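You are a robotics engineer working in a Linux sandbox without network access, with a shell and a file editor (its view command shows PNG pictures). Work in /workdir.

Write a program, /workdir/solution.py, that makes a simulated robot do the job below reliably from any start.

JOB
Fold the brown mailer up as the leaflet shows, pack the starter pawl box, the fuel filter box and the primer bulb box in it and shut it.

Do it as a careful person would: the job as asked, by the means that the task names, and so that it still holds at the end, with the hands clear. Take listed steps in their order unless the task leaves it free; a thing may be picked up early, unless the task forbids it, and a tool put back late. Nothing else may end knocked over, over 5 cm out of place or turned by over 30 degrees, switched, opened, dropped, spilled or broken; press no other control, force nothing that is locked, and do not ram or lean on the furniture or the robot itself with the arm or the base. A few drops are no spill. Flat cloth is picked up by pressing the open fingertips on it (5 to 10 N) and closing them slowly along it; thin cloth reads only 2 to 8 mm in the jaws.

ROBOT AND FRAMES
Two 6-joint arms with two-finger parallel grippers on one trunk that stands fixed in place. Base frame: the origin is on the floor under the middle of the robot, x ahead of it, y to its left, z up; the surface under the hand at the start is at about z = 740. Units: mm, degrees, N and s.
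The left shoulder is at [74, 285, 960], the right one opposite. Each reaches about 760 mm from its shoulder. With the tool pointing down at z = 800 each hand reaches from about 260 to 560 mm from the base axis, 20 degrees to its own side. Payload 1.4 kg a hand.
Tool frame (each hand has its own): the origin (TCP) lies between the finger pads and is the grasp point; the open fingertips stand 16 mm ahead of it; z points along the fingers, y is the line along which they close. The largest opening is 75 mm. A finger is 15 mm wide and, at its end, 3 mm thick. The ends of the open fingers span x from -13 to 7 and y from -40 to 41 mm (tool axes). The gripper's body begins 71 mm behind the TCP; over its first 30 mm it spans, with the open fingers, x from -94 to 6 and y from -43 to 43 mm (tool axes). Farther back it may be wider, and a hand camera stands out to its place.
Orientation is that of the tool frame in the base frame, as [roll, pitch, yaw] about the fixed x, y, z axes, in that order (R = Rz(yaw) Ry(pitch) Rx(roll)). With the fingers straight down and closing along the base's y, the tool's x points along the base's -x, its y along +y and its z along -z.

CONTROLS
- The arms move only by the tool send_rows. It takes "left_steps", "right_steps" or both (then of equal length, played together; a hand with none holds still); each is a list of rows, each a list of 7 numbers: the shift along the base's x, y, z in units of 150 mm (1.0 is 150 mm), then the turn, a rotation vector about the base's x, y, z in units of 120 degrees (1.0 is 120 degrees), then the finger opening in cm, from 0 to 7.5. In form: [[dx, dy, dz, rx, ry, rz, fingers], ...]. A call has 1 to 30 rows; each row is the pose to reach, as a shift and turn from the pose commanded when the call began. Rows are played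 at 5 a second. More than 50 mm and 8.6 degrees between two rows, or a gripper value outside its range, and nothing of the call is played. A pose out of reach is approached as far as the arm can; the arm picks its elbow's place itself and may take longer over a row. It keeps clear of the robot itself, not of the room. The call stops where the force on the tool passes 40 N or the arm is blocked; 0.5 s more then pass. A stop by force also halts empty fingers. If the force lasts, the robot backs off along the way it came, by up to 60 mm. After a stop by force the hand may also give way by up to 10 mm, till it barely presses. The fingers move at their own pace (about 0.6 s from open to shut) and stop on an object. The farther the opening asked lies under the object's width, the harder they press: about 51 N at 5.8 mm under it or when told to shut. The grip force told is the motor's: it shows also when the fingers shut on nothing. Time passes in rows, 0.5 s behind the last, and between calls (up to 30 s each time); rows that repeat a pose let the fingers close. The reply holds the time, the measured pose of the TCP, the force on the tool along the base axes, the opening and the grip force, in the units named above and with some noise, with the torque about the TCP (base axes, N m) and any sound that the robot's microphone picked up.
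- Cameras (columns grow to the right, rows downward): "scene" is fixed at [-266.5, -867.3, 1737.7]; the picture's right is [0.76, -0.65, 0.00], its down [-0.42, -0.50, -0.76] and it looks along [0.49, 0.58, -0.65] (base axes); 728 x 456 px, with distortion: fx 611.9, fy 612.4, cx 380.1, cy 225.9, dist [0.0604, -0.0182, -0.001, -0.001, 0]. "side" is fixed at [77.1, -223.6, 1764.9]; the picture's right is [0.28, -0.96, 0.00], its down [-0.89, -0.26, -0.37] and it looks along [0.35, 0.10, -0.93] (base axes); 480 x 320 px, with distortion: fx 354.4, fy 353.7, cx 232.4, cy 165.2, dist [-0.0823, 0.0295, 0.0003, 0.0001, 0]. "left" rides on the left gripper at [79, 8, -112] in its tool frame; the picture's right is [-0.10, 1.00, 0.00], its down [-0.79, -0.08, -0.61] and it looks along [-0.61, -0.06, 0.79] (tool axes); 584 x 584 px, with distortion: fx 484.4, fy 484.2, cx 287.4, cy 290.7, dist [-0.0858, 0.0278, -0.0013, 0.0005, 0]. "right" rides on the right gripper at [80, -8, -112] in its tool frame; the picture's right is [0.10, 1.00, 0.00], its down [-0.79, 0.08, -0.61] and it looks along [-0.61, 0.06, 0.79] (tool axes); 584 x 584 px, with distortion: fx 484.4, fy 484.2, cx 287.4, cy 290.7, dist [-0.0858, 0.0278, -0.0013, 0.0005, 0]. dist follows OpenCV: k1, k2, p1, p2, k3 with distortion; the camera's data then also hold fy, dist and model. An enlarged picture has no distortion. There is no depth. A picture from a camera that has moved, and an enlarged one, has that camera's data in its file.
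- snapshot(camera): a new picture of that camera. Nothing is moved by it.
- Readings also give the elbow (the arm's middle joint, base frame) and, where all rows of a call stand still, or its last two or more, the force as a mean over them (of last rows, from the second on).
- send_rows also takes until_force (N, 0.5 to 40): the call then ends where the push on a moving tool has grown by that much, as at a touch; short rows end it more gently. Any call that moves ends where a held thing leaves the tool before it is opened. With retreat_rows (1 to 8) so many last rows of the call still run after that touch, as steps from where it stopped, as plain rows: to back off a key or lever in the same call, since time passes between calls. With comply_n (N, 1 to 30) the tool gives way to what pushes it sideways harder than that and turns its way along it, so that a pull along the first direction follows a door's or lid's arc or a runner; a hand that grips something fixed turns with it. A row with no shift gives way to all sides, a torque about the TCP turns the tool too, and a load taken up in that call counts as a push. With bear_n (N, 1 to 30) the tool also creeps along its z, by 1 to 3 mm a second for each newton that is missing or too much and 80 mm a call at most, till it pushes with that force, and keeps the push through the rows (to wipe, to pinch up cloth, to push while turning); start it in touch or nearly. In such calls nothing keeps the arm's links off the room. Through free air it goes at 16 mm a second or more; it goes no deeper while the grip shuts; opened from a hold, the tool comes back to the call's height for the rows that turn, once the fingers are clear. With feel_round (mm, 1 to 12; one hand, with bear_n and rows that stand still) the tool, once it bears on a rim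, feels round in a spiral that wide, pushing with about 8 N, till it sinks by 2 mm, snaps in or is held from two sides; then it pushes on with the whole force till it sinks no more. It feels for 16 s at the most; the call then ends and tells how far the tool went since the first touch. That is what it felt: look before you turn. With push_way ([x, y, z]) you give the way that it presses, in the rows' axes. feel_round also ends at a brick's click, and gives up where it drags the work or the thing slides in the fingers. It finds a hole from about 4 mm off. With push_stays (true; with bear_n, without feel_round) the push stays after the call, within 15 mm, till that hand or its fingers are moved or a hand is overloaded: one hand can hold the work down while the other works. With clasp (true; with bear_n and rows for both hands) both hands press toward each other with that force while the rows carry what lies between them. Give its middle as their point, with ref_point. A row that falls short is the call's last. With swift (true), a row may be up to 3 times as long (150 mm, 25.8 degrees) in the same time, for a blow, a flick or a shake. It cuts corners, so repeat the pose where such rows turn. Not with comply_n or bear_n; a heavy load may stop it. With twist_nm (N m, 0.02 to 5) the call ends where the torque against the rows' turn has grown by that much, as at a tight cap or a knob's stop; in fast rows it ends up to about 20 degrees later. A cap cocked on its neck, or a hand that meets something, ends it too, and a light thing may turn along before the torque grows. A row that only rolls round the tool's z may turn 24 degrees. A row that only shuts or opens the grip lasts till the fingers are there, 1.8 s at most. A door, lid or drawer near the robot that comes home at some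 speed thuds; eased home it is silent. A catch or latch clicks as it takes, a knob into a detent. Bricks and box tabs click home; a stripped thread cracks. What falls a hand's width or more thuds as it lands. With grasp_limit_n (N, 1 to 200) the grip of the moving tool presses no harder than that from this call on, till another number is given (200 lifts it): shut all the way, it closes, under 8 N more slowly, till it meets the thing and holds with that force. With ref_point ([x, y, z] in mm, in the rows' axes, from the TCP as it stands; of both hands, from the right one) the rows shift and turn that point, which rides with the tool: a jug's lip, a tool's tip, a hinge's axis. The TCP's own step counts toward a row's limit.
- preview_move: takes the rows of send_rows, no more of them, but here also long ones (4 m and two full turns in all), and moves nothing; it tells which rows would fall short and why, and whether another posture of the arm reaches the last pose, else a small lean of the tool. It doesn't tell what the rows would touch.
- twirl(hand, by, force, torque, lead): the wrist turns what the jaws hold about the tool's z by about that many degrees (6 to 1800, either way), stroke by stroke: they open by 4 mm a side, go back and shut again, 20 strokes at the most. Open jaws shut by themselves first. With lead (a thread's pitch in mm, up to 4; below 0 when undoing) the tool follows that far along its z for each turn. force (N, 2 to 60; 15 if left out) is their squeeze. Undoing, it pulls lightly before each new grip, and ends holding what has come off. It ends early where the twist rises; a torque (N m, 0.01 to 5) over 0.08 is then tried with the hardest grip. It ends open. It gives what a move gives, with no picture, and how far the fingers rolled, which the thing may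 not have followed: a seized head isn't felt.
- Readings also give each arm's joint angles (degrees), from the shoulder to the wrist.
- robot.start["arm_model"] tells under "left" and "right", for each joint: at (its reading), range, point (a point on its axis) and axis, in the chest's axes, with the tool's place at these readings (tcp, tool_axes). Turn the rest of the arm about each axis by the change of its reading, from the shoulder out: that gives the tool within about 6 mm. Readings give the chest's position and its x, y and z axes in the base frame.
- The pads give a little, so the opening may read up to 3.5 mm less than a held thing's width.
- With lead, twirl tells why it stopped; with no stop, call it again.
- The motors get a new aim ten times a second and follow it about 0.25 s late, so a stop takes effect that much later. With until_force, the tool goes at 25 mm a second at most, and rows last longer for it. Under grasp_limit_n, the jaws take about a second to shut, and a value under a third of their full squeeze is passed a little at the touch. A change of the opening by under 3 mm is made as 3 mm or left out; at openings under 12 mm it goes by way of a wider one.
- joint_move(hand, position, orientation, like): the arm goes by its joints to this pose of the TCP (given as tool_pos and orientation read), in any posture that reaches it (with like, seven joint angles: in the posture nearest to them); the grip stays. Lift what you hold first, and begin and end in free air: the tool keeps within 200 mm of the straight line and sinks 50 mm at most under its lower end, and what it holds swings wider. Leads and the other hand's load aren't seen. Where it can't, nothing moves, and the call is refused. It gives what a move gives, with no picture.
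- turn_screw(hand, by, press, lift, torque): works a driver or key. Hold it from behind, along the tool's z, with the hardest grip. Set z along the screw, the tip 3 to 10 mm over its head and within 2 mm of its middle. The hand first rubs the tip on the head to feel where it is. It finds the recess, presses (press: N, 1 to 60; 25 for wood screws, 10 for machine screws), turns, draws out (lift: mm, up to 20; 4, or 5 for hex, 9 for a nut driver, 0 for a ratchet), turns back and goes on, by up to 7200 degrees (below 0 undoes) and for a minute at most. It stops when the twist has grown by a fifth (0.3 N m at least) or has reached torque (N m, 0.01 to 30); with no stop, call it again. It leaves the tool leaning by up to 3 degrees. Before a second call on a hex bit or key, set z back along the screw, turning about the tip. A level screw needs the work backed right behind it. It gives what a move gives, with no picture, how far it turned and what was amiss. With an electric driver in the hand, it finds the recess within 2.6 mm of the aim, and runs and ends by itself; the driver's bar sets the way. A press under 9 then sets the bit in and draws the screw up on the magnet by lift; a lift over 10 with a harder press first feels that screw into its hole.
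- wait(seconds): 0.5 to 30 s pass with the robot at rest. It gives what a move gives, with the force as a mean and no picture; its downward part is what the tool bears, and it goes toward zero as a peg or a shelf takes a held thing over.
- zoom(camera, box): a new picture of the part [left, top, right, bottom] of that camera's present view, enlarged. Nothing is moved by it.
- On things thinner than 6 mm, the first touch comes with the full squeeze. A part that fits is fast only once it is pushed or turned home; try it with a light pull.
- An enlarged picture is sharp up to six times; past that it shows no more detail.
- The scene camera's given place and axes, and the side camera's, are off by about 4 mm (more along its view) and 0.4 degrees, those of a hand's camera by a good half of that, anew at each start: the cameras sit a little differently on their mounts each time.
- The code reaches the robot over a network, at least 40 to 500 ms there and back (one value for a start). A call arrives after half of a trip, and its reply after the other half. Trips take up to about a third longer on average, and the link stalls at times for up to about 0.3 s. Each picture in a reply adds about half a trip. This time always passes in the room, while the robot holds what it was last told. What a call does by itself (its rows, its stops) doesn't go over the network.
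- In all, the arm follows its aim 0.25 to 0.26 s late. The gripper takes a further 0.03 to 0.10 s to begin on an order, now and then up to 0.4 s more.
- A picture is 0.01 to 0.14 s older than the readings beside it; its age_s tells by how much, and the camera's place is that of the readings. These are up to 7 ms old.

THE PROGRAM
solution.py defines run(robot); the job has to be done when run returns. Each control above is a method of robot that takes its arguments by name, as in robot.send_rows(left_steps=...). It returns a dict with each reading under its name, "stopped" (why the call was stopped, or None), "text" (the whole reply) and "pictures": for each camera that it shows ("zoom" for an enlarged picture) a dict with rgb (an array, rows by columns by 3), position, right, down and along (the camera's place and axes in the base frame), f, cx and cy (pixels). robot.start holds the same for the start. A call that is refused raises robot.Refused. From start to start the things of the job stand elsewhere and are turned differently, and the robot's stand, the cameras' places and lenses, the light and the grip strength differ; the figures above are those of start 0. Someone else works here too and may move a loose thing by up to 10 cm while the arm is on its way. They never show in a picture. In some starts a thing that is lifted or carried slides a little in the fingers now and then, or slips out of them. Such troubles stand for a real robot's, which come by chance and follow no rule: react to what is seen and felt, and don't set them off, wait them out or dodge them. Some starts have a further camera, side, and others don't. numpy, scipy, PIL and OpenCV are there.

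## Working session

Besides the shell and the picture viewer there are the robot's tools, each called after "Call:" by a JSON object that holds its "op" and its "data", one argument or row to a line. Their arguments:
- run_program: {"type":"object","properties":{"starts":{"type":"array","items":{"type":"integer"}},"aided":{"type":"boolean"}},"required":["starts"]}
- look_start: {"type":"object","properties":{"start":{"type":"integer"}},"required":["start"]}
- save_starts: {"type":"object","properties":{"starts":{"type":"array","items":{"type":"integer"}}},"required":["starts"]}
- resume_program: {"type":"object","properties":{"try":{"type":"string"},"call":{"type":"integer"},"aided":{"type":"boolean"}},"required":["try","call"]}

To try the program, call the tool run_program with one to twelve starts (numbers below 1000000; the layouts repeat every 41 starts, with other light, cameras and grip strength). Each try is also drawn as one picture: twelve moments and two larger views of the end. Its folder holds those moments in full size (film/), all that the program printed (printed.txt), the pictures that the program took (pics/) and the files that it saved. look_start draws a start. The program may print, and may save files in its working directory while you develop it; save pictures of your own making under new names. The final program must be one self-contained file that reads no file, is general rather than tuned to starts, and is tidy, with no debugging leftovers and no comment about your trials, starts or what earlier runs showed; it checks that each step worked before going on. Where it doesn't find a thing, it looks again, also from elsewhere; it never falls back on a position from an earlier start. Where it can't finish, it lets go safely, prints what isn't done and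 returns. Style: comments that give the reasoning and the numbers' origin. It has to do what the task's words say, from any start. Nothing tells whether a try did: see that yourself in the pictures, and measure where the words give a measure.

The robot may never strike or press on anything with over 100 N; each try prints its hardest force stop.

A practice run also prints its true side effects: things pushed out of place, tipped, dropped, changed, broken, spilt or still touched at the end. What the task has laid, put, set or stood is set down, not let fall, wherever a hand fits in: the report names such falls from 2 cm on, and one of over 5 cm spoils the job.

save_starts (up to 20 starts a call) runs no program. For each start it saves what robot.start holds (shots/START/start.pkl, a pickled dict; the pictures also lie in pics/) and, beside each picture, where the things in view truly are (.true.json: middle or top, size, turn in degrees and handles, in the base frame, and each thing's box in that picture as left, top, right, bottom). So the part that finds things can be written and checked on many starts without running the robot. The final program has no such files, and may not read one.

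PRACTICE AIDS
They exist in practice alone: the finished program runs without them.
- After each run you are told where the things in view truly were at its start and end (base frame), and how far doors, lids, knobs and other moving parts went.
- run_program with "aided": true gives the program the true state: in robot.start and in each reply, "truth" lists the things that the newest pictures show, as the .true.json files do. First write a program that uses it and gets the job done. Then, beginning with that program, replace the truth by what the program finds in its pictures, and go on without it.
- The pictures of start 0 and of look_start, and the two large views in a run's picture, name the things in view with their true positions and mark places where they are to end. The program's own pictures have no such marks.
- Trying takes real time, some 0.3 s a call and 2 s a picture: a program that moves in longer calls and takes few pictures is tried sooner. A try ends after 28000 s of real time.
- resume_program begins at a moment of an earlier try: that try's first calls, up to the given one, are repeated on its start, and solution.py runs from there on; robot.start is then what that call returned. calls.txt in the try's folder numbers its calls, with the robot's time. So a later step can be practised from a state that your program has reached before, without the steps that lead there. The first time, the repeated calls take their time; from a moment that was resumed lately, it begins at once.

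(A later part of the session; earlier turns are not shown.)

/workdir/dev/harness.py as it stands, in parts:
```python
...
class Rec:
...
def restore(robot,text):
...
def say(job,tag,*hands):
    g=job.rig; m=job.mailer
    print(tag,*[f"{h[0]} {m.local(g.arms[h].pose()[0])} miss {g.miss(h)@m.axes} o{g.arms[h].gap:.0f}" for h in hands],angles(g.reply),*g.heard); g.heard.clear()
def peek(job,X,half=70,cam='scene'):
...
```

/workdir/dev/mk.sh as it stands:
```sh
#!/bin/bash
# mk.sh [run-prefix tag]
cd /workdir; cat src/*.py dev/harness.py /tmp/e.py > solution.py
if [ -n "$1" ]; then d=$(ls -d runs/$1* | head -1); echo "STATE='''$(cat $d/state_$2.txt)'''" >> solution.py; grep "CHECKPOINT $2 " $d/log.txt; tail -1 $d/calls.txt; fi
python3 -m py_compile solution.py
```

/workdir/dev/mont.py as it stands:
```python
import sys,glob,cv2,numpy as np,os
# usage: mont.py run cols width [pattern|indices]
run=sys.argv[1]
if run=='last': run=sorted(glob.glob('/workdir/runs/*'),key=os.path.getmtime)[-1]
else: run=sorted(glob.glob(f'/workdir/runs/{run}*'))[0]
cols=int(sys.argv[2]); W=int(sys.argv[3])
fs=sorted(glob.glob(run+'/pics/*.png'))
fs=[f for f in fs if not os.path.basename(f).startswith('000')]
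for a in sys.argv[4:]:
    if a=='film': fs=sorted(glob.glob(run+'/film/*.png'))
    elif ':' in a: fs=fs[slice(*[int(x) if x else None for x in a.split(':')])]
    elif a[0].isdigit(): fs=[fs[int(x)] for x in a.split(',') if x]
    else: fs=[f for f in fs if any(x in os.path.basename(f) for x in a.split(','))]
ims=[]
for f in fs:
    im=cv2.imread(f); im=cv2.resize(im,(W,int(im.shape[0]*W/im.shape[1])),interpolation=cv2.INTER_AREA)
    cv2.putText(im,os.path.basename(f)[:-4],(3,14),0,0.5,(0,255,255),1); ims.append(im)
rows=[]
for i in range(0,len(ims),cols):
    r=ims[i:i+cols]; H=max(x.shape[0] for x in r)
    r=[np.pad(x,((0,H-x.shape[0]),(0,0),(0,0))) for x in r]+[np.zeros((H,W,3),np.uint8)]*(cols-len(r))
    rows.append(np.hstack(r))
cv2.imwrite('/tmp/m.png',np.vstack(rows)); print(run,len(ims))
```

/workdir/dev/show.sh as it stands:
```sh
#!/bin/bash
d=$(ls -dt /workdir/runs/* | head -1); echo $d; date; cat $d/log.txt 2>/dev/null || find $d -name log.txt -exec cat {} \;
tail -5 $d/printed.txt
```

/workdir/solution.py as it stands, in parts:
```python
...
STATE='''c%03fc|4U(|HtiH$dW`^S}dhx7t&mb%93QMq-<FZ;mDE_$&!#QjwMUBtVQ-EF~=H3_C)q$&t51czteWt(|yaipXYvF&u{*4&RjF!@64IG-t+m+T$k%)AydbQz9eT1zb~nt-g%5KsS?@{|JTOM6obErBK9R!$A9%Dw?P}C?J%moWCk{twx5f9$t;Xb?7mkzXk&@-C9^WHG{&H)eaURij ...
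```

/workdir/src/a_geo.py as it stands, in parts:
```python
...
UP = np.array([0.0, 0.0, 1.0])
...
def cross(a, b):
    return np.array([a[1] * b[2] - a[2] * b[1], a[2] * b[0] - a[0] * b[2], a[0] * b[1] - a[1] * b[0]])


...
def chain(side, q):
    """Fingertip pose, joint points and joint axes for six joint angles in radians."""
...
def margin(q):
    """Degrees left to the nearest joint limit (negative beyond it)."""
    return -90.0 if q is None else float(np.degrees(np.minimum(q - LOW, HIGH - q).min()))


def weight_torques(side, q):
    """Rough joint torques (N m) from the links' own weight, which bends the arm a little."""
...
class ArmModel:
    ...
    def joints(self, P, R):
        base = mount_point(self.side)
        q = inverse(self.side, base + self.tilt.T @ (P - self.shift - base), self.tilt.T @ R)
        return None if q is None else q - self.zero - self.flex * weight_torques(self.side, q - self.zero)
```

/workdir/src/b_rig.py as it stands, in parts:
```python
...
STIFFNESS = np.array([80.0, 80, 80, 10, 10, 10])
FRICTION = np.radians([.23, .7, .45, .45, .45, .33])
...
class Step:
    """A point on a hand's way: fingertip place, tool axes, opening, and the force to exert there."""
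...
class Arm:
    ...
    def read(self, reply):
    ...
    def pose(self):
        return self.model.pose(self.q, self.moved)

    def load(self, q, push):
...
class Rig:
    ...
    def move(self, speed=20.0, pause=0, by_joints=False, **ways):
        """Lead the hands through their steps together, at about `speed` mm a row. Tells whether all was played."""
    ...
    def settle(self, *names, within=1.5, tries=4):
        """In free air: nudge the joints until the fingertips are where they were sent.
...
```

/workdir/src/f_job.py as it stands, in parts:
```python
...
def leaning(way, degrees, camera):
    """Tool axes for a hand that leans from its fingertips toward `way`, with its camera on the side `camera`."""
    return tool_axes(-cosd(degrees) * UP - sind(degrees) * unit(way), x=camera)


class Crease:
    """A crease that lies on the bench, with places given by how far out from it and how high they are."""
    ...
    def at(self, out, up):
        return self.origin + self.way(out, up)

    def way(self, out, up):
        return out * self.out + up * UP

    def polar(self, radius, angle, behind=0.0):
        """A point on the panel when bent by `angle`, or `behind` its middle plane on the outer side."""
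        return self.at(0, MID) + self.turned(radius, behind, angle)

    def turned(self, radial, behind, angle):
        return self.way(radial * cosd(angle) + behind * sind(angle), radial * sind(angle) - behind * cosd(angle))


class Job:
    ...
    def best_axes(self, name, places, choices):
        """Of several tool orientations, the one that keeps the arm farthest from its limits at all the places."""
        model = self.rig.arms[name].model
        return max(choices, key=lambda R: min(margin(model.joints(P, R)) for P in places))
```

```bash
cd /workdir; dev/show.sh
```

```text
/workdir/runs/019_start2
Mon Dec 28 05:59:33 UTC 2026
hold r [30.1  6.7 -6. ] miss [  8.1   8.2 -11. ] o0 M[376, -56, 741] 164.0 t0 
edge F7 t25 sp30 l [  24.5 -106.4    5.8] miss [2.5 3.1 0.1] o22 M[376, -56, 741] 164.0 t0 
   up4 l [  23.6 -106.     8.2] miss [ 1.6  2.5 -0.5] o22 M[376, -56, 741] 164.0 t0 
   up9 l [ 28.8 -88.4  18.6] miss [ 6.8 20.2  4.9] o22 M[376, -56, 741] 164.0 t0 
   off M[376, -56, 741] 164.0 t0 
edge F10 t25 sp10 l [  23.  -105.6    6.1] miss [1.  4.  0.5] o22 M[376, -56, 741] 164.0 t0 
   up4 l [  22.6 -105.1    8.3] miss [ 0.6  3.4 -0.4] o23 M[376, -56, 741] 164.0 t0 
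   up9 l [  22.5 -105.7   12. ] miss [ 0.5  2.8 -1.7] o22 M[376, -56, 741] 164.0 t0 F=4
   off M[376, -56, 741] 164.0 t0 
edge F10 t10 sp10 l [  21.3 -103.6    2.5] miss [-0.7  5.1 -0.4] o23 M[376, -56, 741] 164.0 t0 
   up4 l [  20.6 -103.6    6.7] miss [-1.4  4.1  0.8] o23 M[376, -56, 741] 164.0 t0 F=3
   up9 l [  20.8 -104.3    9.6] miss [-1.2  3.4 -1.3] o22 M[376, -56, 741] 164.0 t0 F=6
   off M[376, -56, 741] 164.0 t0 
edge F10 t40 sp10 l [  24.4 -107.6    9.3] miss [2.4 3.5 1.2] o22 M[376, -56, 741] 164.0 t0 
   up4 l [  28.1 -107.3   11.5] miss [6.1 2.8 0.4] o22 M[376, -56, 741] 164.0 t0 
   up9 l [ 31.2 -85.7  27.2] miss [ 9.2 24.3 11.2] o22 M[376, -56, 741] 164.0 t0 
   off M[376, -56, 741] 164.0 t0 
edge F14 t25 sp10 l [  25.3 -103.6    6.6] miss [3.3 5.9 1. ] o23 M[376, -56, 741] 164.0 t0 
   up4 l [  24.8 -103.7    9.3] miss [2.8 4.8 0.7] o23 M[376, -56, 741] 164.0 t0 
   up9 l [ 28.7 -64.1  32.5] miss [ 6.7 44.5 18.9] o22 M[376, -56, 741] 164.0 t0 
   off M[376, -56, 741] 164.0 t0 
edge F14 t10 sp30 l [  21.5 -101.6    2.9] miss [-0.5  7.   0. ] o23 M[376, -56, 741] 164.0 t0 
   up4 l [  20.9 -101.8    4.7] miss [-1.1  5.8 -1.2] o23 M[376, -56, 741] 164.0 t0 
   up9 l [  21.2 -102.8   10.4] miss [-0.8  4.9 -0.5] o23 M[376, -56, 741] 164.0 t0 F=6
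   off M[376, -56, 741] 164.0 t0 
edge F14 t40 sp30 l [  24.6 -105.6   11.7] miss [2.6 5.5 3.6] o22 M[376, -56, 741] 164.0 t0 
   up4 l [  24.6 -105.4   13. ] miss [2.6 4.6 1.9] o23 M[376, -56, 741] 164.0 t0 
   up9 l [  24.8 -106.2   15.9] miss [ 2.8  3.8 -0.1] o22 M[376, -56, 741] 164.0 t0 F=3
   off M[376, -56, 741] 164.0 t0 
```

```bash
cd /workdir; python3 - <<'E'
s=open('src/b_rig.py').read()
s=s.replace('''        return self.model.pose(self.q, self.moved)
''','''        return self.model.pose(self.q, self.moved, weight_torques(self.side, self.q) - self.strain())

    def strain(self):
        """Joint torques beyond friction: what the arm presses with."""
        if self.aim is None:
            return np.zeros(6)
        lag = self.aim - self.q
        return STIFFNESS * (lag - np.clip(lag, -FRICTION, FRICTION))

    def push(self):
        """The force at the fingertips that best explains the strain."""
        P, _, points, axes = chain(self.side, self.q)
        scatter = STIFFNESS * FRICTION
        return np.linalg.lstsq(np.cross(axes, P - points) / 1000 / scatter[:, None], self.strain() / scatter, rcond=None)[0]
''')
open('src/b_rig.py','w').write(s)
s=open('dev/harness.py').read()
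s=s.replace("o{g.arms[h].gap:.0f}","F{g.arms[h].push()@m.axes} o{g.arms[h].gap:.0f}")
open('dev/harness.py','w').write(s)
E
cat > /tmp/e.py <<'E'
def run(robot):
    robot=Rec(robot); j=restore(robot,STATE); g=j.rig; m=j.mailer
    robot.snapshot(camera='side')
    c=Crease(m,'front',aside=22); H,W='right','left'
    cams=[c.along,-c.along]
    Rh=j.best_axes(H,[c.at(-30,3)],[leaning(-c.out,50,a) for a in cams])
    g.move(**{H:Step(c.at(-88,50),Rh,0)},by_joints=True,speed=35)
    g.move(**{H:Step(c.at(-88,15))}); g.settle(H)
    g.move(**{H:[Step(c.at(-88,5)),Step(c.at(-88,5),push=-25*UP)]},speed=12,pause=1); say(j,'hold',H)
    cam=max(cams,key=lambda a:min(margin(g.arms[W].model.joints(P,leaning(c.out,t,a))) for P,t in ((c.at(63,0),8),(c.at(-40,8),45))))
    L=lambda t: leaning(c.out,t,cam); f=np.sign(L(0)[:,1]@c.out); F=12
    g.move(**{W:Step(c.at(73,50),L(8),22,finger=f)},by_joints=True,speed=35)
    g.move(**{W:Step(c.at(73,10),finger=f)}); g.settle(W)
    g.move(**{W:[Step(c.at(73,0),push=-4*UP,finger=f),Step(c.at(63,0),push=c.way(-F,-4),finger=f)],H:[Step(push=-25*UP),Step(push=c.way(F/2,-25))]},speed=8,pause=1); say(j,f'edge',W,H)
    for th,r,t,F in ((6,63,8,(-12,1)),(12,63,8,(-12,1)),(20,63,12,(-11,2)),(30,62,20,(-9,2)),(45,58,30,(-6,3)),(60,52,35,(-3,4)),(75,50,40,(0,5)),(90,48,45,(0,6))):
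        g.move(**{W:Step(c.polar(r,th,1),L(t),push=c.turned(F[0],-F[1],th),finger=f)},speed=10); say(j,f'th{th}',W)
        if th in (30,90): robot.snapshot(camera=W); robot.snapshot(camera='side')
    top=90
    for top in (90,120,150,175):
        g.move(**{W:[Step(c.polar(48,th,2),L(45),push=c.turned(0,-7,th),finger=f) for th in range(70,top+1,15)]+[Step(c.polar(48,top,2),push=c.turned(0,-8,top),finger=f)]},speed=10); say(j,f'top{top}',W)
        if top==175: robot.snapshot(camera=W); robot.snapshot(camera='side')
        g.move(**{W:[Step(c.polar(50,th,4),finger=f) for th in range(top,39,-15)]},speed=15); say(j,f'   back',W)
    robot.snapshot(camera=W)
E
dev/mk.sh 016 cal
```

```text
CHECKPOINT cal clock 90.5 calls 39
39 91.0 s snapshot
```

Call:
{"op": "resume_program", "data": {
  "try": "016_start2",
  "call": 38,
  "aided": true
}}

```text
start 2: the program ran to its end; ended at 151 s after 35 calls; force stops 0; side effects: order is still touched; picture: runs/020_start2/film.png
truly, at the start (base frame, mm): brown mailer middle [376.0, -56.0, 741.0], turned 164.0 degrees; starter pawl box middle [261.0, 216.0, 751.0], turned 105.0 degrees; brown mailer inside top [375.0, -60.0, 743.0], turned 164.0 degrees; fuel filter box middle [390.0, 234.0, 752.0], turned -103.0 degrees; primer bulb box middle [212.0, -384.0, 750.0], turned -133.0 degrees; brown mailer right front ear middle [285.0, 60.0, 741.0], turned to -0.0 degrees (shut 90.0, open 0.0); brown mailer back wall middle [352.0, -141.0, 741.0], turned to -0.0 degrees (shut 90.0, open 0.0); brown mailer lid middle [328.0, -224.0, 741.0], turned to -0.0 degrees (shut 90.0, open 0.0); brown mailer right back ear middle [237.0, -106.0, 741.0], turned to 0.0 degrees (shut 90.0, open 0.0);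 brown mailer right lid wing middle [222.0, -194.0, 741.0], turned to 0.0 degrees (shut 90.0, open 0.0); brown mailer front wall middle [400.0, 28.0, 741.0], turned to 0.0 degrees (shut 90.0, open 0.0); brown mailer right outer wall middle [251.0, -20.0, 741.0], turned to -0.0 degrees (shut 90.0, open 0.0); brown mailer tuck flap middle [305.0, -303.0, 741.0], turned to -0.0 degrees (shut 90.0, open 0.0); brown mailer right wall top middle [217.0, -11.0, 741.0], turned to 0.0 degrees (shut 90.0, open 0.0); brown mailer right inner wall middle [185.0, -1.0, 741.0], turned to 0.0 degrees (shut 90.0, open 0.0); brown mailer left lid wing middle [434.0, -255.0, 741.0], turned to 0.0 degrees (shut 90.0, open 0.0)
truly, at the end (base frame, mm): brown mailer middle [376.0, -56.0, 741.0], turned 164.0 degrees; starter pawl box middle [261.0, 216.0, 751.0], turned 105.0 degrees; brown mailer inside top [375.0, -60.0, 743.0], turned 164.0 degrees; fuel filter box middle [390.0, 234.0, 752.0], turned -103.0 degrees; primer bulb box middle [212.0, -384.0, 750.0], turned -133.0 degrees; brown mailer back wall middle [352.0, -141.0, 742.0], turned to 0.0 degrees (shut 90.0, open 0.0); brown mailer front wall middle [400.0, 28.0, 742.0], turned to 0.2 degrees (shut 90.0, open 0.0); brown mailer right back ear middle [237.0, -106.0, 742.0], turned to 0.0 degrees (shut 90.0, open 0.0); brown mailer right front ear middle [285.0, 61.0, 742.0], turned to 0.0 degrees (shut 90.0, open 0.0); brown mailer right outer wall middle [251.0, -20.0, 742.0], turned to 0.0 degrees (shut 90.0, open 0.0); brown mailer lid middle [328.0, -224.0, 742.0], turned to -0.0 degrees (shut 90.0, open 0.0); brown mailer right wall top middle [218.0, -10.0, 742.0], turned to -0.0 degrees (shut 90.0, open 0.0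); brown mailer left back ear middle [467.0, -172.0, 742.0], turned to 0.0 degrees (shut 90.0, open 0.0); brown mailer left front ear middle [515.0, -6.0, 742.0], turned to 0.0 degrees (shut 90.0, open 0.0); brown mailer right lid wing middle [222.0, -193.0, 742.0], turned to 0.0 degrees (shut 90.0, open 0.0); brown mailer left outer wall middle [501.0, -92.0, 741.0], turned to 0.0 degrees (shut 90.0, open 0.0)
truly, parts that move: brown mailer right front ear turns from 90 (shut) to 0 (open) degrees: -0 at the start, -0 to -0 on the way, 0 at the end; brown mailer back wall turns from 90 (shut) to 0 (open) degrees: -0 at the start, -0 to -0 on the way, 0 at the end; brown mailer lid turns from 90 (shut) to 0 (open) degrees: -0 at the start, -0 to -0 on the way, -0 at the end; brown mailer right back ear turns from 90 (shut) to 0 (open) degrees: 0 at the start, 0 to 0 on the way, 0 at the end; brown mailer right lid wing turns from 90 (shut) to 0 (open) degrees: 0 at the start, 0 to 0 on the way, 0 at the end; brown mailer front wall turns from 90 (shut) to 0 (open) degrees: 0 at the start, 0 to 9.7 on the way, 0.2 at the end; brown mailer right outer wall turns from 90 (shut) to 0 (open) degrees: -0 at the start, -0 to -0 on the way, 0 at the end; brown mailer tuck flap turns from 90 (shut) to 0 (open) degrees: -0 at the start, -0 to -0 on the way, -0 at the end
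```

```bash
cd /workdir; dev/show.sh; python3 dev/mont.py last 4 400 left
```

```text
/workdir/runs/020_start2
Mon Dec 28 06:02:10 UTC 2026
hold r [29.3 31.1  5.7] miss [ 7.3 -0.4  0.7] F[ -0.6  -0.8 -25.9] o0 M[376, -56, 741] 164.0 t0 
edge l [  25.1 -107.2    1.8] miss [3.1 1.4 0.3] F[ 0.3 11.4 -4.5] o23 r [26.6 29.8  7. ] miss [ 4.6 -1.7  2. ] F[ -1.   -7.  -25.7] o0 M[376, -56, 741] 164.0 t0 
th6 l [  24.2 -107.5    2.1] miss [ 2.2  0.9 -6.5] F[ 0.6 10.9  1.5] o23 M[376, -56, 741] 164.0 t0 
th12 l [  24.7 -107.3    6.5] miss [ 2.7  0.1 -8.7] F[ 0.5 11.   0.6] o23 M[376, -56, 741] 164.0 t0 F=4
th20 l [  24.4 -106.2   13.5] miss [  2.4  -0.9 -10.8] F[0.2 9.6 2.4] o23 M[376, -56, 741] 164.0 t0 F=10
th30 l [ 30.  -71.1  34.3] miss [ 8.  29.3 -1.1] F[-0.6  0.9  1.8] o22 M[376, -56, 741] 164.0 t0 
th45 l [ 27.1 -65.3  49.2] miss [ 5.1 23.4  1.8] F[-0.  -0.1  0.2] o22 M[376, -56, 741] 164.0 t0 
th60 l [ 27.4 -54.2  54.7] miss [ 5.4 20.2  2.4] F[0.  0.  0.1] o22 M[376, -56, 741] 164.0 t0 
th75 l [ 26.9 -38.8  68. ] miss [ 4.9 23.2 11.4] F[-0.1  0.1 -0. ] o22 M[376, -56, 741] 164.0 t0 
th90 l [ 25.4 -30.1  70.3] miss [ 3.4 19.7 13. ] F[-0.2  0.4  0. ] o22 M[376, -56, 741] 164.0 t0 
top90 l [ 27.6 -24.   73.7] miss [ 5.6 26.8 16.5] F[-0.  0.  0.] o22 M[376, -56, 741] 164.0 t0 
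   back l [ 20.5 -86.9  43.4] miss [-1.5  0.   1.6] F[ 0.  0. -0.] o22 M[376, -56, 741] 164.0 t0 
top120 l [ 27.8 -10.7  47.9] miss [ 5.8 15.7 -4. ] F[-0.  0. -0.] o22 M[376, -56, 741] 164.0 t0 
   back l [ 23.7 -87.   41.4] miss [ 1.7 -0.1 -0.4] F[-0.  -0.1  0.1] o22 M[376, -56, 741] 164.0 t0 
top150 l [ 28.2 -11.1  11.6] miss [  6.2  -3.  -23.4] F[ 0.1  0.3 -0.2] o22 M[376, -56, 741] 164.0 t0 
   back l [ 23.2 -87.2  41.6] miss [ 1.2 -0.3 -0.2] F[ 0.1 -0.   0. ] o22 M[376, -56, 741] 164.0 t0 
top175 l [ 27.5 -10.5  11.3] miss [ 5.5 -9.4 -4.2] F[-1.4  2.6 -5.8] o22 M[376, -56, 741] 164.0 t0 
   back l [ 23.8 -89.7  35.5] miss [ 1.8 -0.2 -2.9] F[-0. -0.  0.] o22 M[376, -56, 741] 164.0 t0 
/workdir/runs/020_start2 4
```

View /tmp/m.png

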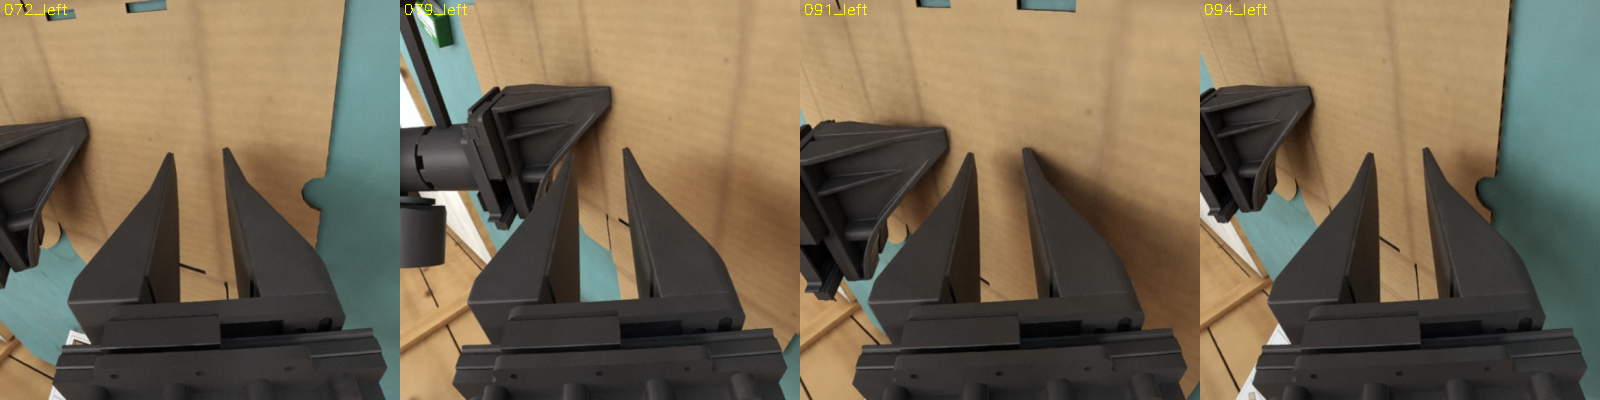

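```bash
cd /workdir && ls -la . src dev && cat src/a_geo.py src/b_rig.py
```

```text
.:
total 88
drwxr-xr-x  9 agent agent  4096 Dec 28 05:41 .
drwxr-xr-x 22 root  root   4096 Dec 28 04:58 ..
drwxr-xr-x  2 agent agent  4096 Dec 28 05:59 __pycache__
drwxr-xr-x  2 agent agent  4096 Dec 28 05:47 dev
drwxr-xr-x  2 agent agent  4096 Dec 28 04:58 pics
drwxr-xr-x 24 agent agent  4096 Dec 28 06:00 runs
drwxr-xr-x 22 agent agent  4096 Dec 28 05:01 shots
-rw-r--r--  1 agent agent 52258 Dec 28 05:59 solution.py
drwxr-xr-x  2 agent agent  4096 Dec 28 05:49 src
drwxr-xr-x  3 agent agent  4096 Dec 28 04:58 start0

dev:
total 8636
drwxr-xr-x 2 agent agent    4096 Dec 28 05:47 .
drwxr-xr-x 9 agent agent    4096 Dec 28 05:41 ..
-rw-r--r-- 1 agent agent    1512 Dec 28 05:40 apex.py
-rw-r--r-- 1 agent agent 6069004 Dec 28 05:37 cal.pkl
-rw-r--r-- 1 agent agent    1724 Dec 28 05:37 cal1.py
-rw-r--r-- 1 agent agent    1977 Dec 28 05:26 cal2.py
-rw-r--r-- 1 agent agent    2927 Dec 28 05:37 cal3.py
-rw-r--r-- 1 agent agent    1589 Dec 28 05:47 cal4.py
-rw-r--r-- 1 agent agent    1243 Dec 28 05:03 common.py
-rw-r--r-- 1 agent agent     892 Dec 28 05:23 geo.py
-rw-r--r-- 1 agent agent    3597 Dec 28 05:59 harness.py
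-rw-r--r-- 1 agent agent     821 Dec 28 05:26 kin.py
-rw-r--r-- 1 agent agent    1051 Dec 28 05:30 kp.py
-rw-r--r-- 1 agent agent     801 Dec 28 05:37 kp2.py
-rw-r--r-- 1 agent agent    1192 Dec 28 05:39 lay.py
-rw-r--r-- 1 agent agent    6430 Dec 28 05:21 lib0.py
-rw-r--r-- 1 agent agent     164 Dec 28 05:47 load.py
-rwxr-xr-x 1 agent agent     305 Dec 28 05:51 mk.sh
-rw-r--r-- 1 agent agent    1197 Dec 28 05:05 mont.py
-rw-r--r-- 1 agent agent     745 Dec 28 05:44 plot.py
-rw-r--r-- 1 agent agent 2677469 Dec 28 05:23 rect.png
-rwxr-xr-x 1 agent agent     157 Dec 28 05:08 show.sh
-rw-r--r-- 1 agent agent    4830 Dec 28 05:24 vis.py

src:
total 52
drwxr-xr-x 2 agent agent  4096 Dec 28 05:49 .
drwxr-xr-x 9 agent agent  4096 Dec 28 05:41 ..
-rw-r--r-- 1 agent agent  6287 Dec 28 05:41 a_geo.py
-rw-r--r-- 1 agent agent  9888 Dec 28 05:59 b_rig.py
-rw-r--r-- 1 agent agent  3296 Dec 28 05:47 c_card.py
-rw-r--r-- 1 agent agent 10084 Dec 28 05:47 d_cam.py
-rw-r--r-- 1 agent agent  4814 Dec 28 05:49 f_job.py
import cv2
import numpy as np
from scipy.optimize import least_squares
from scipy.spatial import cKDTree
from scipy.spatial.transform import Rotation

BENCH = 740.0
UP = np.array([0.0, 0.0, 1.0])
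HANDS = ("left", "right")


class Trouble(Exception):
    """A step did not work and could not be put right."""


# ---------------------------------------------------------------- geometry

def unit(v):
    v = np.asarray(v, float)
    return v / np.linalg.norm(v)


def turn(axis, degrees):
    return Rotation.from_rotvec(unit(axis) * np.radians(degrees)).as_matrix()


def rotvec(R):
    return Rotation.from_matrix(R).as_rotvec()


def sind(a):
    return np.sin(np.radians(a))


def cosd(a):
    return np.cos(np.radians(a))


def wrap(a, period=360.0):
    return (a + period / 2) % period - period / 2


def cross(a, b):
    return np.array([a[1] * b[2] - a[2] * b[1], a[2] * b[0] - a[0] * b[2], a[0] * b[1] - a[1] * b[0]])


def tool_axes(z, x=None, y=None):
    """Tool orientation with the fingers along z and its x (or y) as near to the given one as can be."""
    z = unit(z)
    if x is None:
        x = cross(y, z)
    x = unit(np.asarray(x, float) - np.dot(x, z) * z)
    return np.stack([x, cross(z, x), z], 1)


# ---------------------------------------------------------------- one arm

# Link lengths from robot.start["arm_model"]. Poses are those of the fingertips' middle, 16 mm ahead of the TCP.
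SHOULDER_OUT, UPPER_ARM, FOREARM, FOREARM_DROP, WRIST, TIP_ALONG, TIP_ASIDE = 20, 264, 245, 60, 74, 182.3, 44
TIP_AHEAD = 16.0


def mount_point(side):
    return np.array([60.0, 300.0 * side, 960.0])


def chain(side, q):
    """Fingertip pose, joint points and joint axes for six joint angles in radians."""
    out = np.array([np.cos(q[0]), np.sin(q[0]), 0])
    across = np.array([-out[1], out[0], 0])

    def ray(a):
        return np.sin(a) * out + np.cos(a) * UP

    base = mount_point(side)
    shoulder = base + SHOULDER_OUT * out
    elbow = shoulder + UPPER_ARM * ray(q[1])
    knuckle = elbow + FOREARM * ray(q[1] + q[2]) + FOREARM_DROP * ray(q[1] + q[2] - np.pi / 2)
    link = ray(q[1] + q[2] + q[3])
    wrist = knuckle + WRIST * link
    z = np.cos(q[4]) * link + np.sin(q[4]) * across
    x0 = cross(across, link)
    x = np.cos(q[5]) * x0 + np.sin(q[5]) * cross(z, x0)
    return (wrist + TIP_ASIDE * x + TIP_ALONG * z, np.stack([x, cross(z, x), z], 1),
            np.array([base, shoulder, elbow, knuckle, wrist, wrist]),
            np.array([UP, across, across, across, -x0, z]))


def inverse(side, P, R):
    """Joint angles (elbow up) for a fingertip pose, or None when it is too far away."""
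    w = P - TIP_ASIDE * R[:, 0] - TIP_ALONG * R[:, 2] - mount_point(side)
    swing = np.arctan2(w[1], w[0])
    out = np.array([np.cos(swing), np.sin(swing), 0])
    across = np.array([-out[1], out[0], 0])
    z = R[:, 2]
    pitch = np.arctan2(-z @ out, -z[2])
    link = -np.sin(pitch) * out - np.cos(pitch) * UP
    knuckle = w - WRIST * link
    r, h = knuckle @ out - SHOULDER_OUT, knuckle[2]
    span, fore = np.hypot(r, h), np.hypot(FOREARM, FOREARM_DROP)
    if not 60 < span < UPPER_ARM + fore:
        return None
    lift = np.arctan2(r, h) - np.arccos((UPPER_ARM ** 2 + span ** 2 - fore ** 2) / (2 * UPPER_ARM * span))
    bend = np.arccos((span ** 2 - UPPER_ARM ** 2 - fore ** 2) / (2 * UPPER_ARM * fore)) + np.arctan2(FOREARM_DROP, FOREARM)
    x0 = cross(across, link)
    return np.array([swing, lift, bend, pitch - lift - bend + np.pi, np.arcsin(np.clip(z @ across, -1, 1)),
                     np.arctan2(cross(x0, R[:, 0]) @ z, x0 @ R[:, 0])])


# Joint ranges from the arm model; the swing is kept to the front and the elbow off its straight end.
LOW = np.radians([-110, -60, 22, -88, -88, -118])
HIGH = np.radians([110, 115, 172, 88, 88, 118])


def margin(q):
    """Degrees left to the nearest joint limit (negative beyond it)."""
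    return -90.0 if q is None else float(np.degrees(np.minimum(q - LOW, HIGH - q).min()))


def weight_torques(side, q):
    """Rough joint torques (N m) from the links' own weight, which bends the arm a little."""
    P, R, points, axes = chain(side, q)
    masses = ((1.2, (points[1] + points[2]) / 2, 1), (1.0, (points[2] + points[3]) / 2, 2),
              (0.4, points[4], 3), (0.9, P + R @ [-35, 0, -116], 5))
    torques = np.zeros(6)
    for mass, at, last in masses:
        arm = at - points[:last + 1]
        torques[:last + 1] += 9.81e-3 * mass * (arm[:, 0] * axes[:last + 1, 1] - arm[:, 1] * axes[:last + 1, 0])
    return torques


class ArmModel:
    """Maps the joint readings of one arm to where its fingertips and camera truly are.

    The numbers are: six joint zero errors, a shift and a tilt of the whole arm, six joint flexibilities (degrees
    per N m), and a shift and a turn of the camera on its mount. Their means and spreads were measured by fitting
    this model to hand-camera pictures of the flat blank.
    """

    MEAN = np.array([0, 0, 0, 0, 0, 0, 0, 0, -2, 0, -1.25, 0, .06, .10, .55, .8, .7, 0, 0, 0, 0, 0, 0])
    SPREAD = np.array([1, .7, .7, 3, 3, 4, 8, 6, 4, .3, .3, .001, .03, .04, .15, .25, .4, 2, 2, 1.5, .2, .2, .2])
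    PLAY = np.radians([.12, .02, 0, .02, .03, .05])  # gear play: the link trails its motor by this much

    def __init__(self, side, numbers=None):
        self.side = side
        x = self.numbers = self.MEAN.copy() if numbers is None else numbers
        self.zero, self.shift, self.flex = np.radians(x[:6]), x[6:9], np.radians(x[11:17])
        self.tilt = Rotation.from_rotvec(np.radians([x[9], x[10], 0])).as_matrix()
        self.camera_shift, self.camera_turn = x[17:20], Rotation.from_rotvec(np.radians(x[20:23])).as_matrix()

    def pose(self, q, way=0, torques=None):
        torques = weight_torques(self.side, q) if torques is None else torques
        P, R = chain(self.side, q + self.zero + self.flex * torques - self.PLAY * way)[:2]
        base = mount_point(self.side)
        return base + self.tilt @ (P - base) + self.shift, self.tilt @ R

    def joints(self, P, R):
        base = mount_point(self.side)
        q = inverse(self.side, base + self.tilt.T @ (P - self.shift - base), self.tilt.T @ R)
        return None if q is None else q - self.zero - self.flex * weight_torques(self.side, q - self.zero)


# ---------------------------------------------------------------- moving the arms

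# The joints act as springs (N m per radian) behind some friction (the angle by which each trails its aim).
STIFFNESS = np.array([80.0, 80, 80, 10, 10, 10])
FRICTION = np.radians([.23, .7, .45, .45, .45, .33])
OPEN = 75.0


class Step:
    """A point on a hand's way: fingertip place, tool axes, opening, and the force to exert there."""

    def __init__(self, P=None, R=None, opening=None, push=(0, 0, 0), finger=0):
        self.P, self.R, self.opening, self.push, self.finger = P, R, opening, np.asarray(push, float), finger


class Arm:
    def __init__(self, name):
        self.name, self.side = name, 1 if name == "left" else -1
        self.model = ArmModel(self.side)
        self.q = self.goal = self.aim = None  # joint angles: as read, as wanted, as commanded
        self.way, self.moved = np.zeros(6), np.zeros(6)
        self.step = None
        self.opening = self.gap = OPEN

    def read(self, reply):
        R = Rotation.from_euler("xyz", reply[self.name + "_orientation"], degrees=True).as_matrix()
        self.read_pose = np.array(reply[self.name + "_tool_pos"]) + TIP_AHEAD * R[:, 2], R
        q = inverse(self.side, *self.read_pose)
        if q is None:
            a = np.array(reply[self.name + "_joint angles"])
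            q = np.radians([-self.side * a[0], a[1], a[3], a[4], self.side * (a[5] - 90), -self.side * a[6]])
        if self.q is not None:
            self.moved = np.where(abs(q - self.q) > np.radians(.1), np.sign(q - self.q), self.moved)
        self.q, self.gap = q, reply[self.name + "_opening"]
        self.force = np.array(reply[self.name + "_ft_force"])

    def pose(self):
        return self.model.pose(self.q, self.moved, weight_torques(self.side, self.q) - self.strain())

    def strain(self):
        """Joint torques beyond friction: what the arm presses with."""
        if self.aim is None:
            return np.zeros(6)
        lag = self.aim - self.q
        return STIFFNESS * (lag - np.clip(lag, -FRICTION, FRICTION))

    def push(self):
        """The force at the fingertips that best explains the strain."""
        P, _, points, axes = chain(self.side, self.q)
        scatter = STIFFNESS * FRICTION
        return np.linalg.lstsq(np.cross(axes, P - points) / 1000 / scatter[:, None], self.strain() / scatter, rcond=None)[0]

    def load(self, q, push):
        """Joint torques that give the fingertips this push."""
        P, _, points, axes = chain(self.side, q)
        return np.cross(axes, P - points) @ push / 1000

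    def command(self, q, push):
        """The aim that brings the joints to q: ahead of it by their friction and by the spring the push needs."""
        change = q - self.goal
        moving = abs(change) > np.radians(.08)
        self.way = np.where(moving, np.sign(change), self.way)
        self.goal = np.where(moving, q, self.goal)
        give = self.load(q, push) * (1 / STIFFNESS + self.model.flex)
        aim = q + self.way * (FRICTION + ArmModel.PLAY) + give
        return np.clip(aim, LOW + np.radians(.7), HIGH - np.radians(.7))


class Rig:
    """Both arms, moved in true coordinates."""

    def __init__(self, robot):
        self.robot = robot
        self.arms = {name: Arm(name) for name in HANDS}
        self.heard = []
        self.take(robot.start)

    def take(self, reply):
        self.reply = reply
        for arm in self.arms.values():
            arm.read(reply)
        self.heard += [line for line in reply["text"].split("\n") if line.startswith("sound")]

    def jump(self, name, P, R):
        """Go by the joints through free air; this also tells exactly what the arm's aim is."""
        arm = self.arms[name]
        q = arm.model.joints(np.asarray(P, float), R)
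        tip, axes = chain(arm.side, q)[:2]
        a = np.degrees(q)
        self.take(self.robot.joint_move(
            hand=name, position=(tip - TIP_AHEAD * axes[:, 2]).tolist(),
            orientation=Rotation.from_matrix(axes).as_euler("xyz", degrees=True).tolist(),
            like=[-arm.side * a[0], a[1], 0, a[2], a[3], 90 + arm.side * a[4], -arm.side * a[5]]))
        arm.goal, arm.aim, arm.way = q, q, np.zeros(6)
        arm.step = Step(np.asarray(P, float), R, arm.opening)

    def move(self, speed=20.0, pause=0, by_joints=False, **ways):
        """Lead the hands through their steps together, at about `speed` mm a row. Tells whether all was played."""
        options = {k: ways.pop(k) for k in list(ways) if k not in HANDS}
        ways = {name: way if isinstance(way, list) else [way] for name, way in ways.items()}
        rows = {name: [] for name in ways}
        for k in range(max(len(way) for way in ways.values())):
            legs = {name: self.leg(name, way[min(k, len(way) - 1)]) for name, way in ways.items()}
            count = max(self.length(name, *leg, speed, by_joints) for name, leg in legs.items())
            for name, (a, b) in legs.items():
                arm = self.arms[name]
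                for f in np.arange(1, count + 1) / count:
                    if by_joints:
                        q = (1 - f) * self.solve(name, a.P, a.R) + f * self.solve(name, b.P, b.R)
                    else:
                        R = Rotation.from_rotvec(f * rotvec(b.R @ a.R.T)).as_matrix() @ a.R
                        q = self.solve(name, a.P + f * (b.P - a.P), R)
                    rows[name].append((arm.command(q, a.push + f * (b.push - a.push)), b.opening))
                arm.step = b
        return self.play({name: r + r[-1:] * pause for name, r in rows.items()}, **options)

    def leg(self, name, step):
        a = self.arms[name].step
        R = a.R if step.R is None else step.R
        opening = a.opening if step.opening is None else step.opening
        P = a.P if step.P is None else np.asarray(step.P, float) - step.finger * opening / 2 * R[:, 1]
        return a, Step(P, R, opening, step.push)

    def length(self, name, a, b, speed, by_joints):
        far = np.linalg.norm(b.P - a.P) + 2.5 * np.linalg.norm(b.push - a.push)
        angle = np.linalg.norm(rotvec(b.R @ a.R.T))
        if by_joints:
            angle = abs(self.solve(name, a.P, a.R) - self.solve(name, b.P, b.R)).max()
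        return int(max(1, np.ceil(far / speed), np.ceil(np.degrees(angle) / min(7, speed / 3))))

    def solve(self, name, P, R):
        q = self.arms[name].model.joints(P, R)
        if margin(q) < -3:
            raise Trouble(f"the {name} hand cannot reach {np.round(P)}")
        return np.clip(q, LOW + np.radians(1), HIGH - np.radians(1))

    def play(self, rows, **options):
        """Send joint aims as rows, split so that none exceeds the 50 mm and 8.6 degrees allowed."""
        def tcp(name, q):
            P, R = chain(self.arms[name].side, q)[:2]
            return P - TIP_AHEAD * R[:, 2], R

        fine = {name: [] for name in rows}
        before = {name: self.arms[name].aim for name in rows}
        for k in range(len(next(iter(rows.values())))):
            ends = [(tcp(name, before[name]), tcp(name, rows[name][k][0])) for name in rows]
            count = int(max(max(np.linalg.norm(b[0] - a[0]) / 44, np.linalg.norm(rotvec(b[1] @ a[1].T)) / .13) for a, b in ends)) + 1
            for name in rows:
                q, opening = rows[name][k]
                fine[name] += [(before[name] + (q - before[name]) * i / count, opening) for i in range(1, count + 1)]
                before[name] = q
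        for first in range(0, len(next(iter(fine.values()))), 30):
            steps = {}
            for name, part in fine.items():
                arm, part = self.arms[name], part[first:first + 30]
                P0, R0 = tcp(name, arm.aim)
                poses = [(*tcp(name, q), opening) for q, opening in part]
                steps[name + "_steps"] = [[*((P - P0) / 150).tolist(), *(np.degrees(rotvec(R @ R0.T)) / 120).tolist(), float(opening) / 10]
                                          for P, R, opening in poses]
                arm.aim, arm.opening = part[-1]
            self.take(self.robot.send_rows(**steps, **options))
            if self.reply["stopped"] or "out of reach" in self.reply["text"]:
                self.lost_track(fine)
                return False
        return True

    def lost_track(self, names):
        """After a stop the aim is where the arm stands."""
        print("STOP", self.reply["stopped"], [l for l in self.reply["text"].split("\n") if "reach" in l])
        for name in names:
            arm = self.arms[name]
            arm.goal, arm.aim, arm.way = arm.q, arm.q, np.zeros(6)
            arm.step = Step(*arm.pose(), arm.opening)

    def miss(self, name):
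        """How far the fingertips are from where they were sent."""
        arm = self.arms[name]
        return arm.pose()[0] - arm.step.P

    def settle(self, *names, within=1.5, tries=4):
        """In free air: nudge the joints until the fingertips are where they were sent.

        Friction scatters, so a nudge starts out too weak and grows only for a joint that has not got there.
        """
        effort = {name: np.zeros(6) for name in names}
        for _ in range(tries):
            rows = {}
            for name in names:
                arm = self.arms[name]
                if np.linalg.norm(self.miss(name)) < within:
                    continue
                arm.goal = self.solve(name, arm.step.P, arm.step.R)
                error = arm.goal + ArmModel.PLAY * arm.moved - arm.q
                way = np.sign(error) * (abs(error) > np.radians([.1, .1, .1, .15, .15, .3]))
                arm.way = effort[name] = way * np.where(way * effort[name] > 0, abs(effort[name]) + .3, .75)
                rows[name] = [(np.where(way == 0, arm.q, arm.goal + arm.way * (FRICTION + ArmModel.PLAY)), arm.opening)]
            if not rows:
                return
            self.play(rows)
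```

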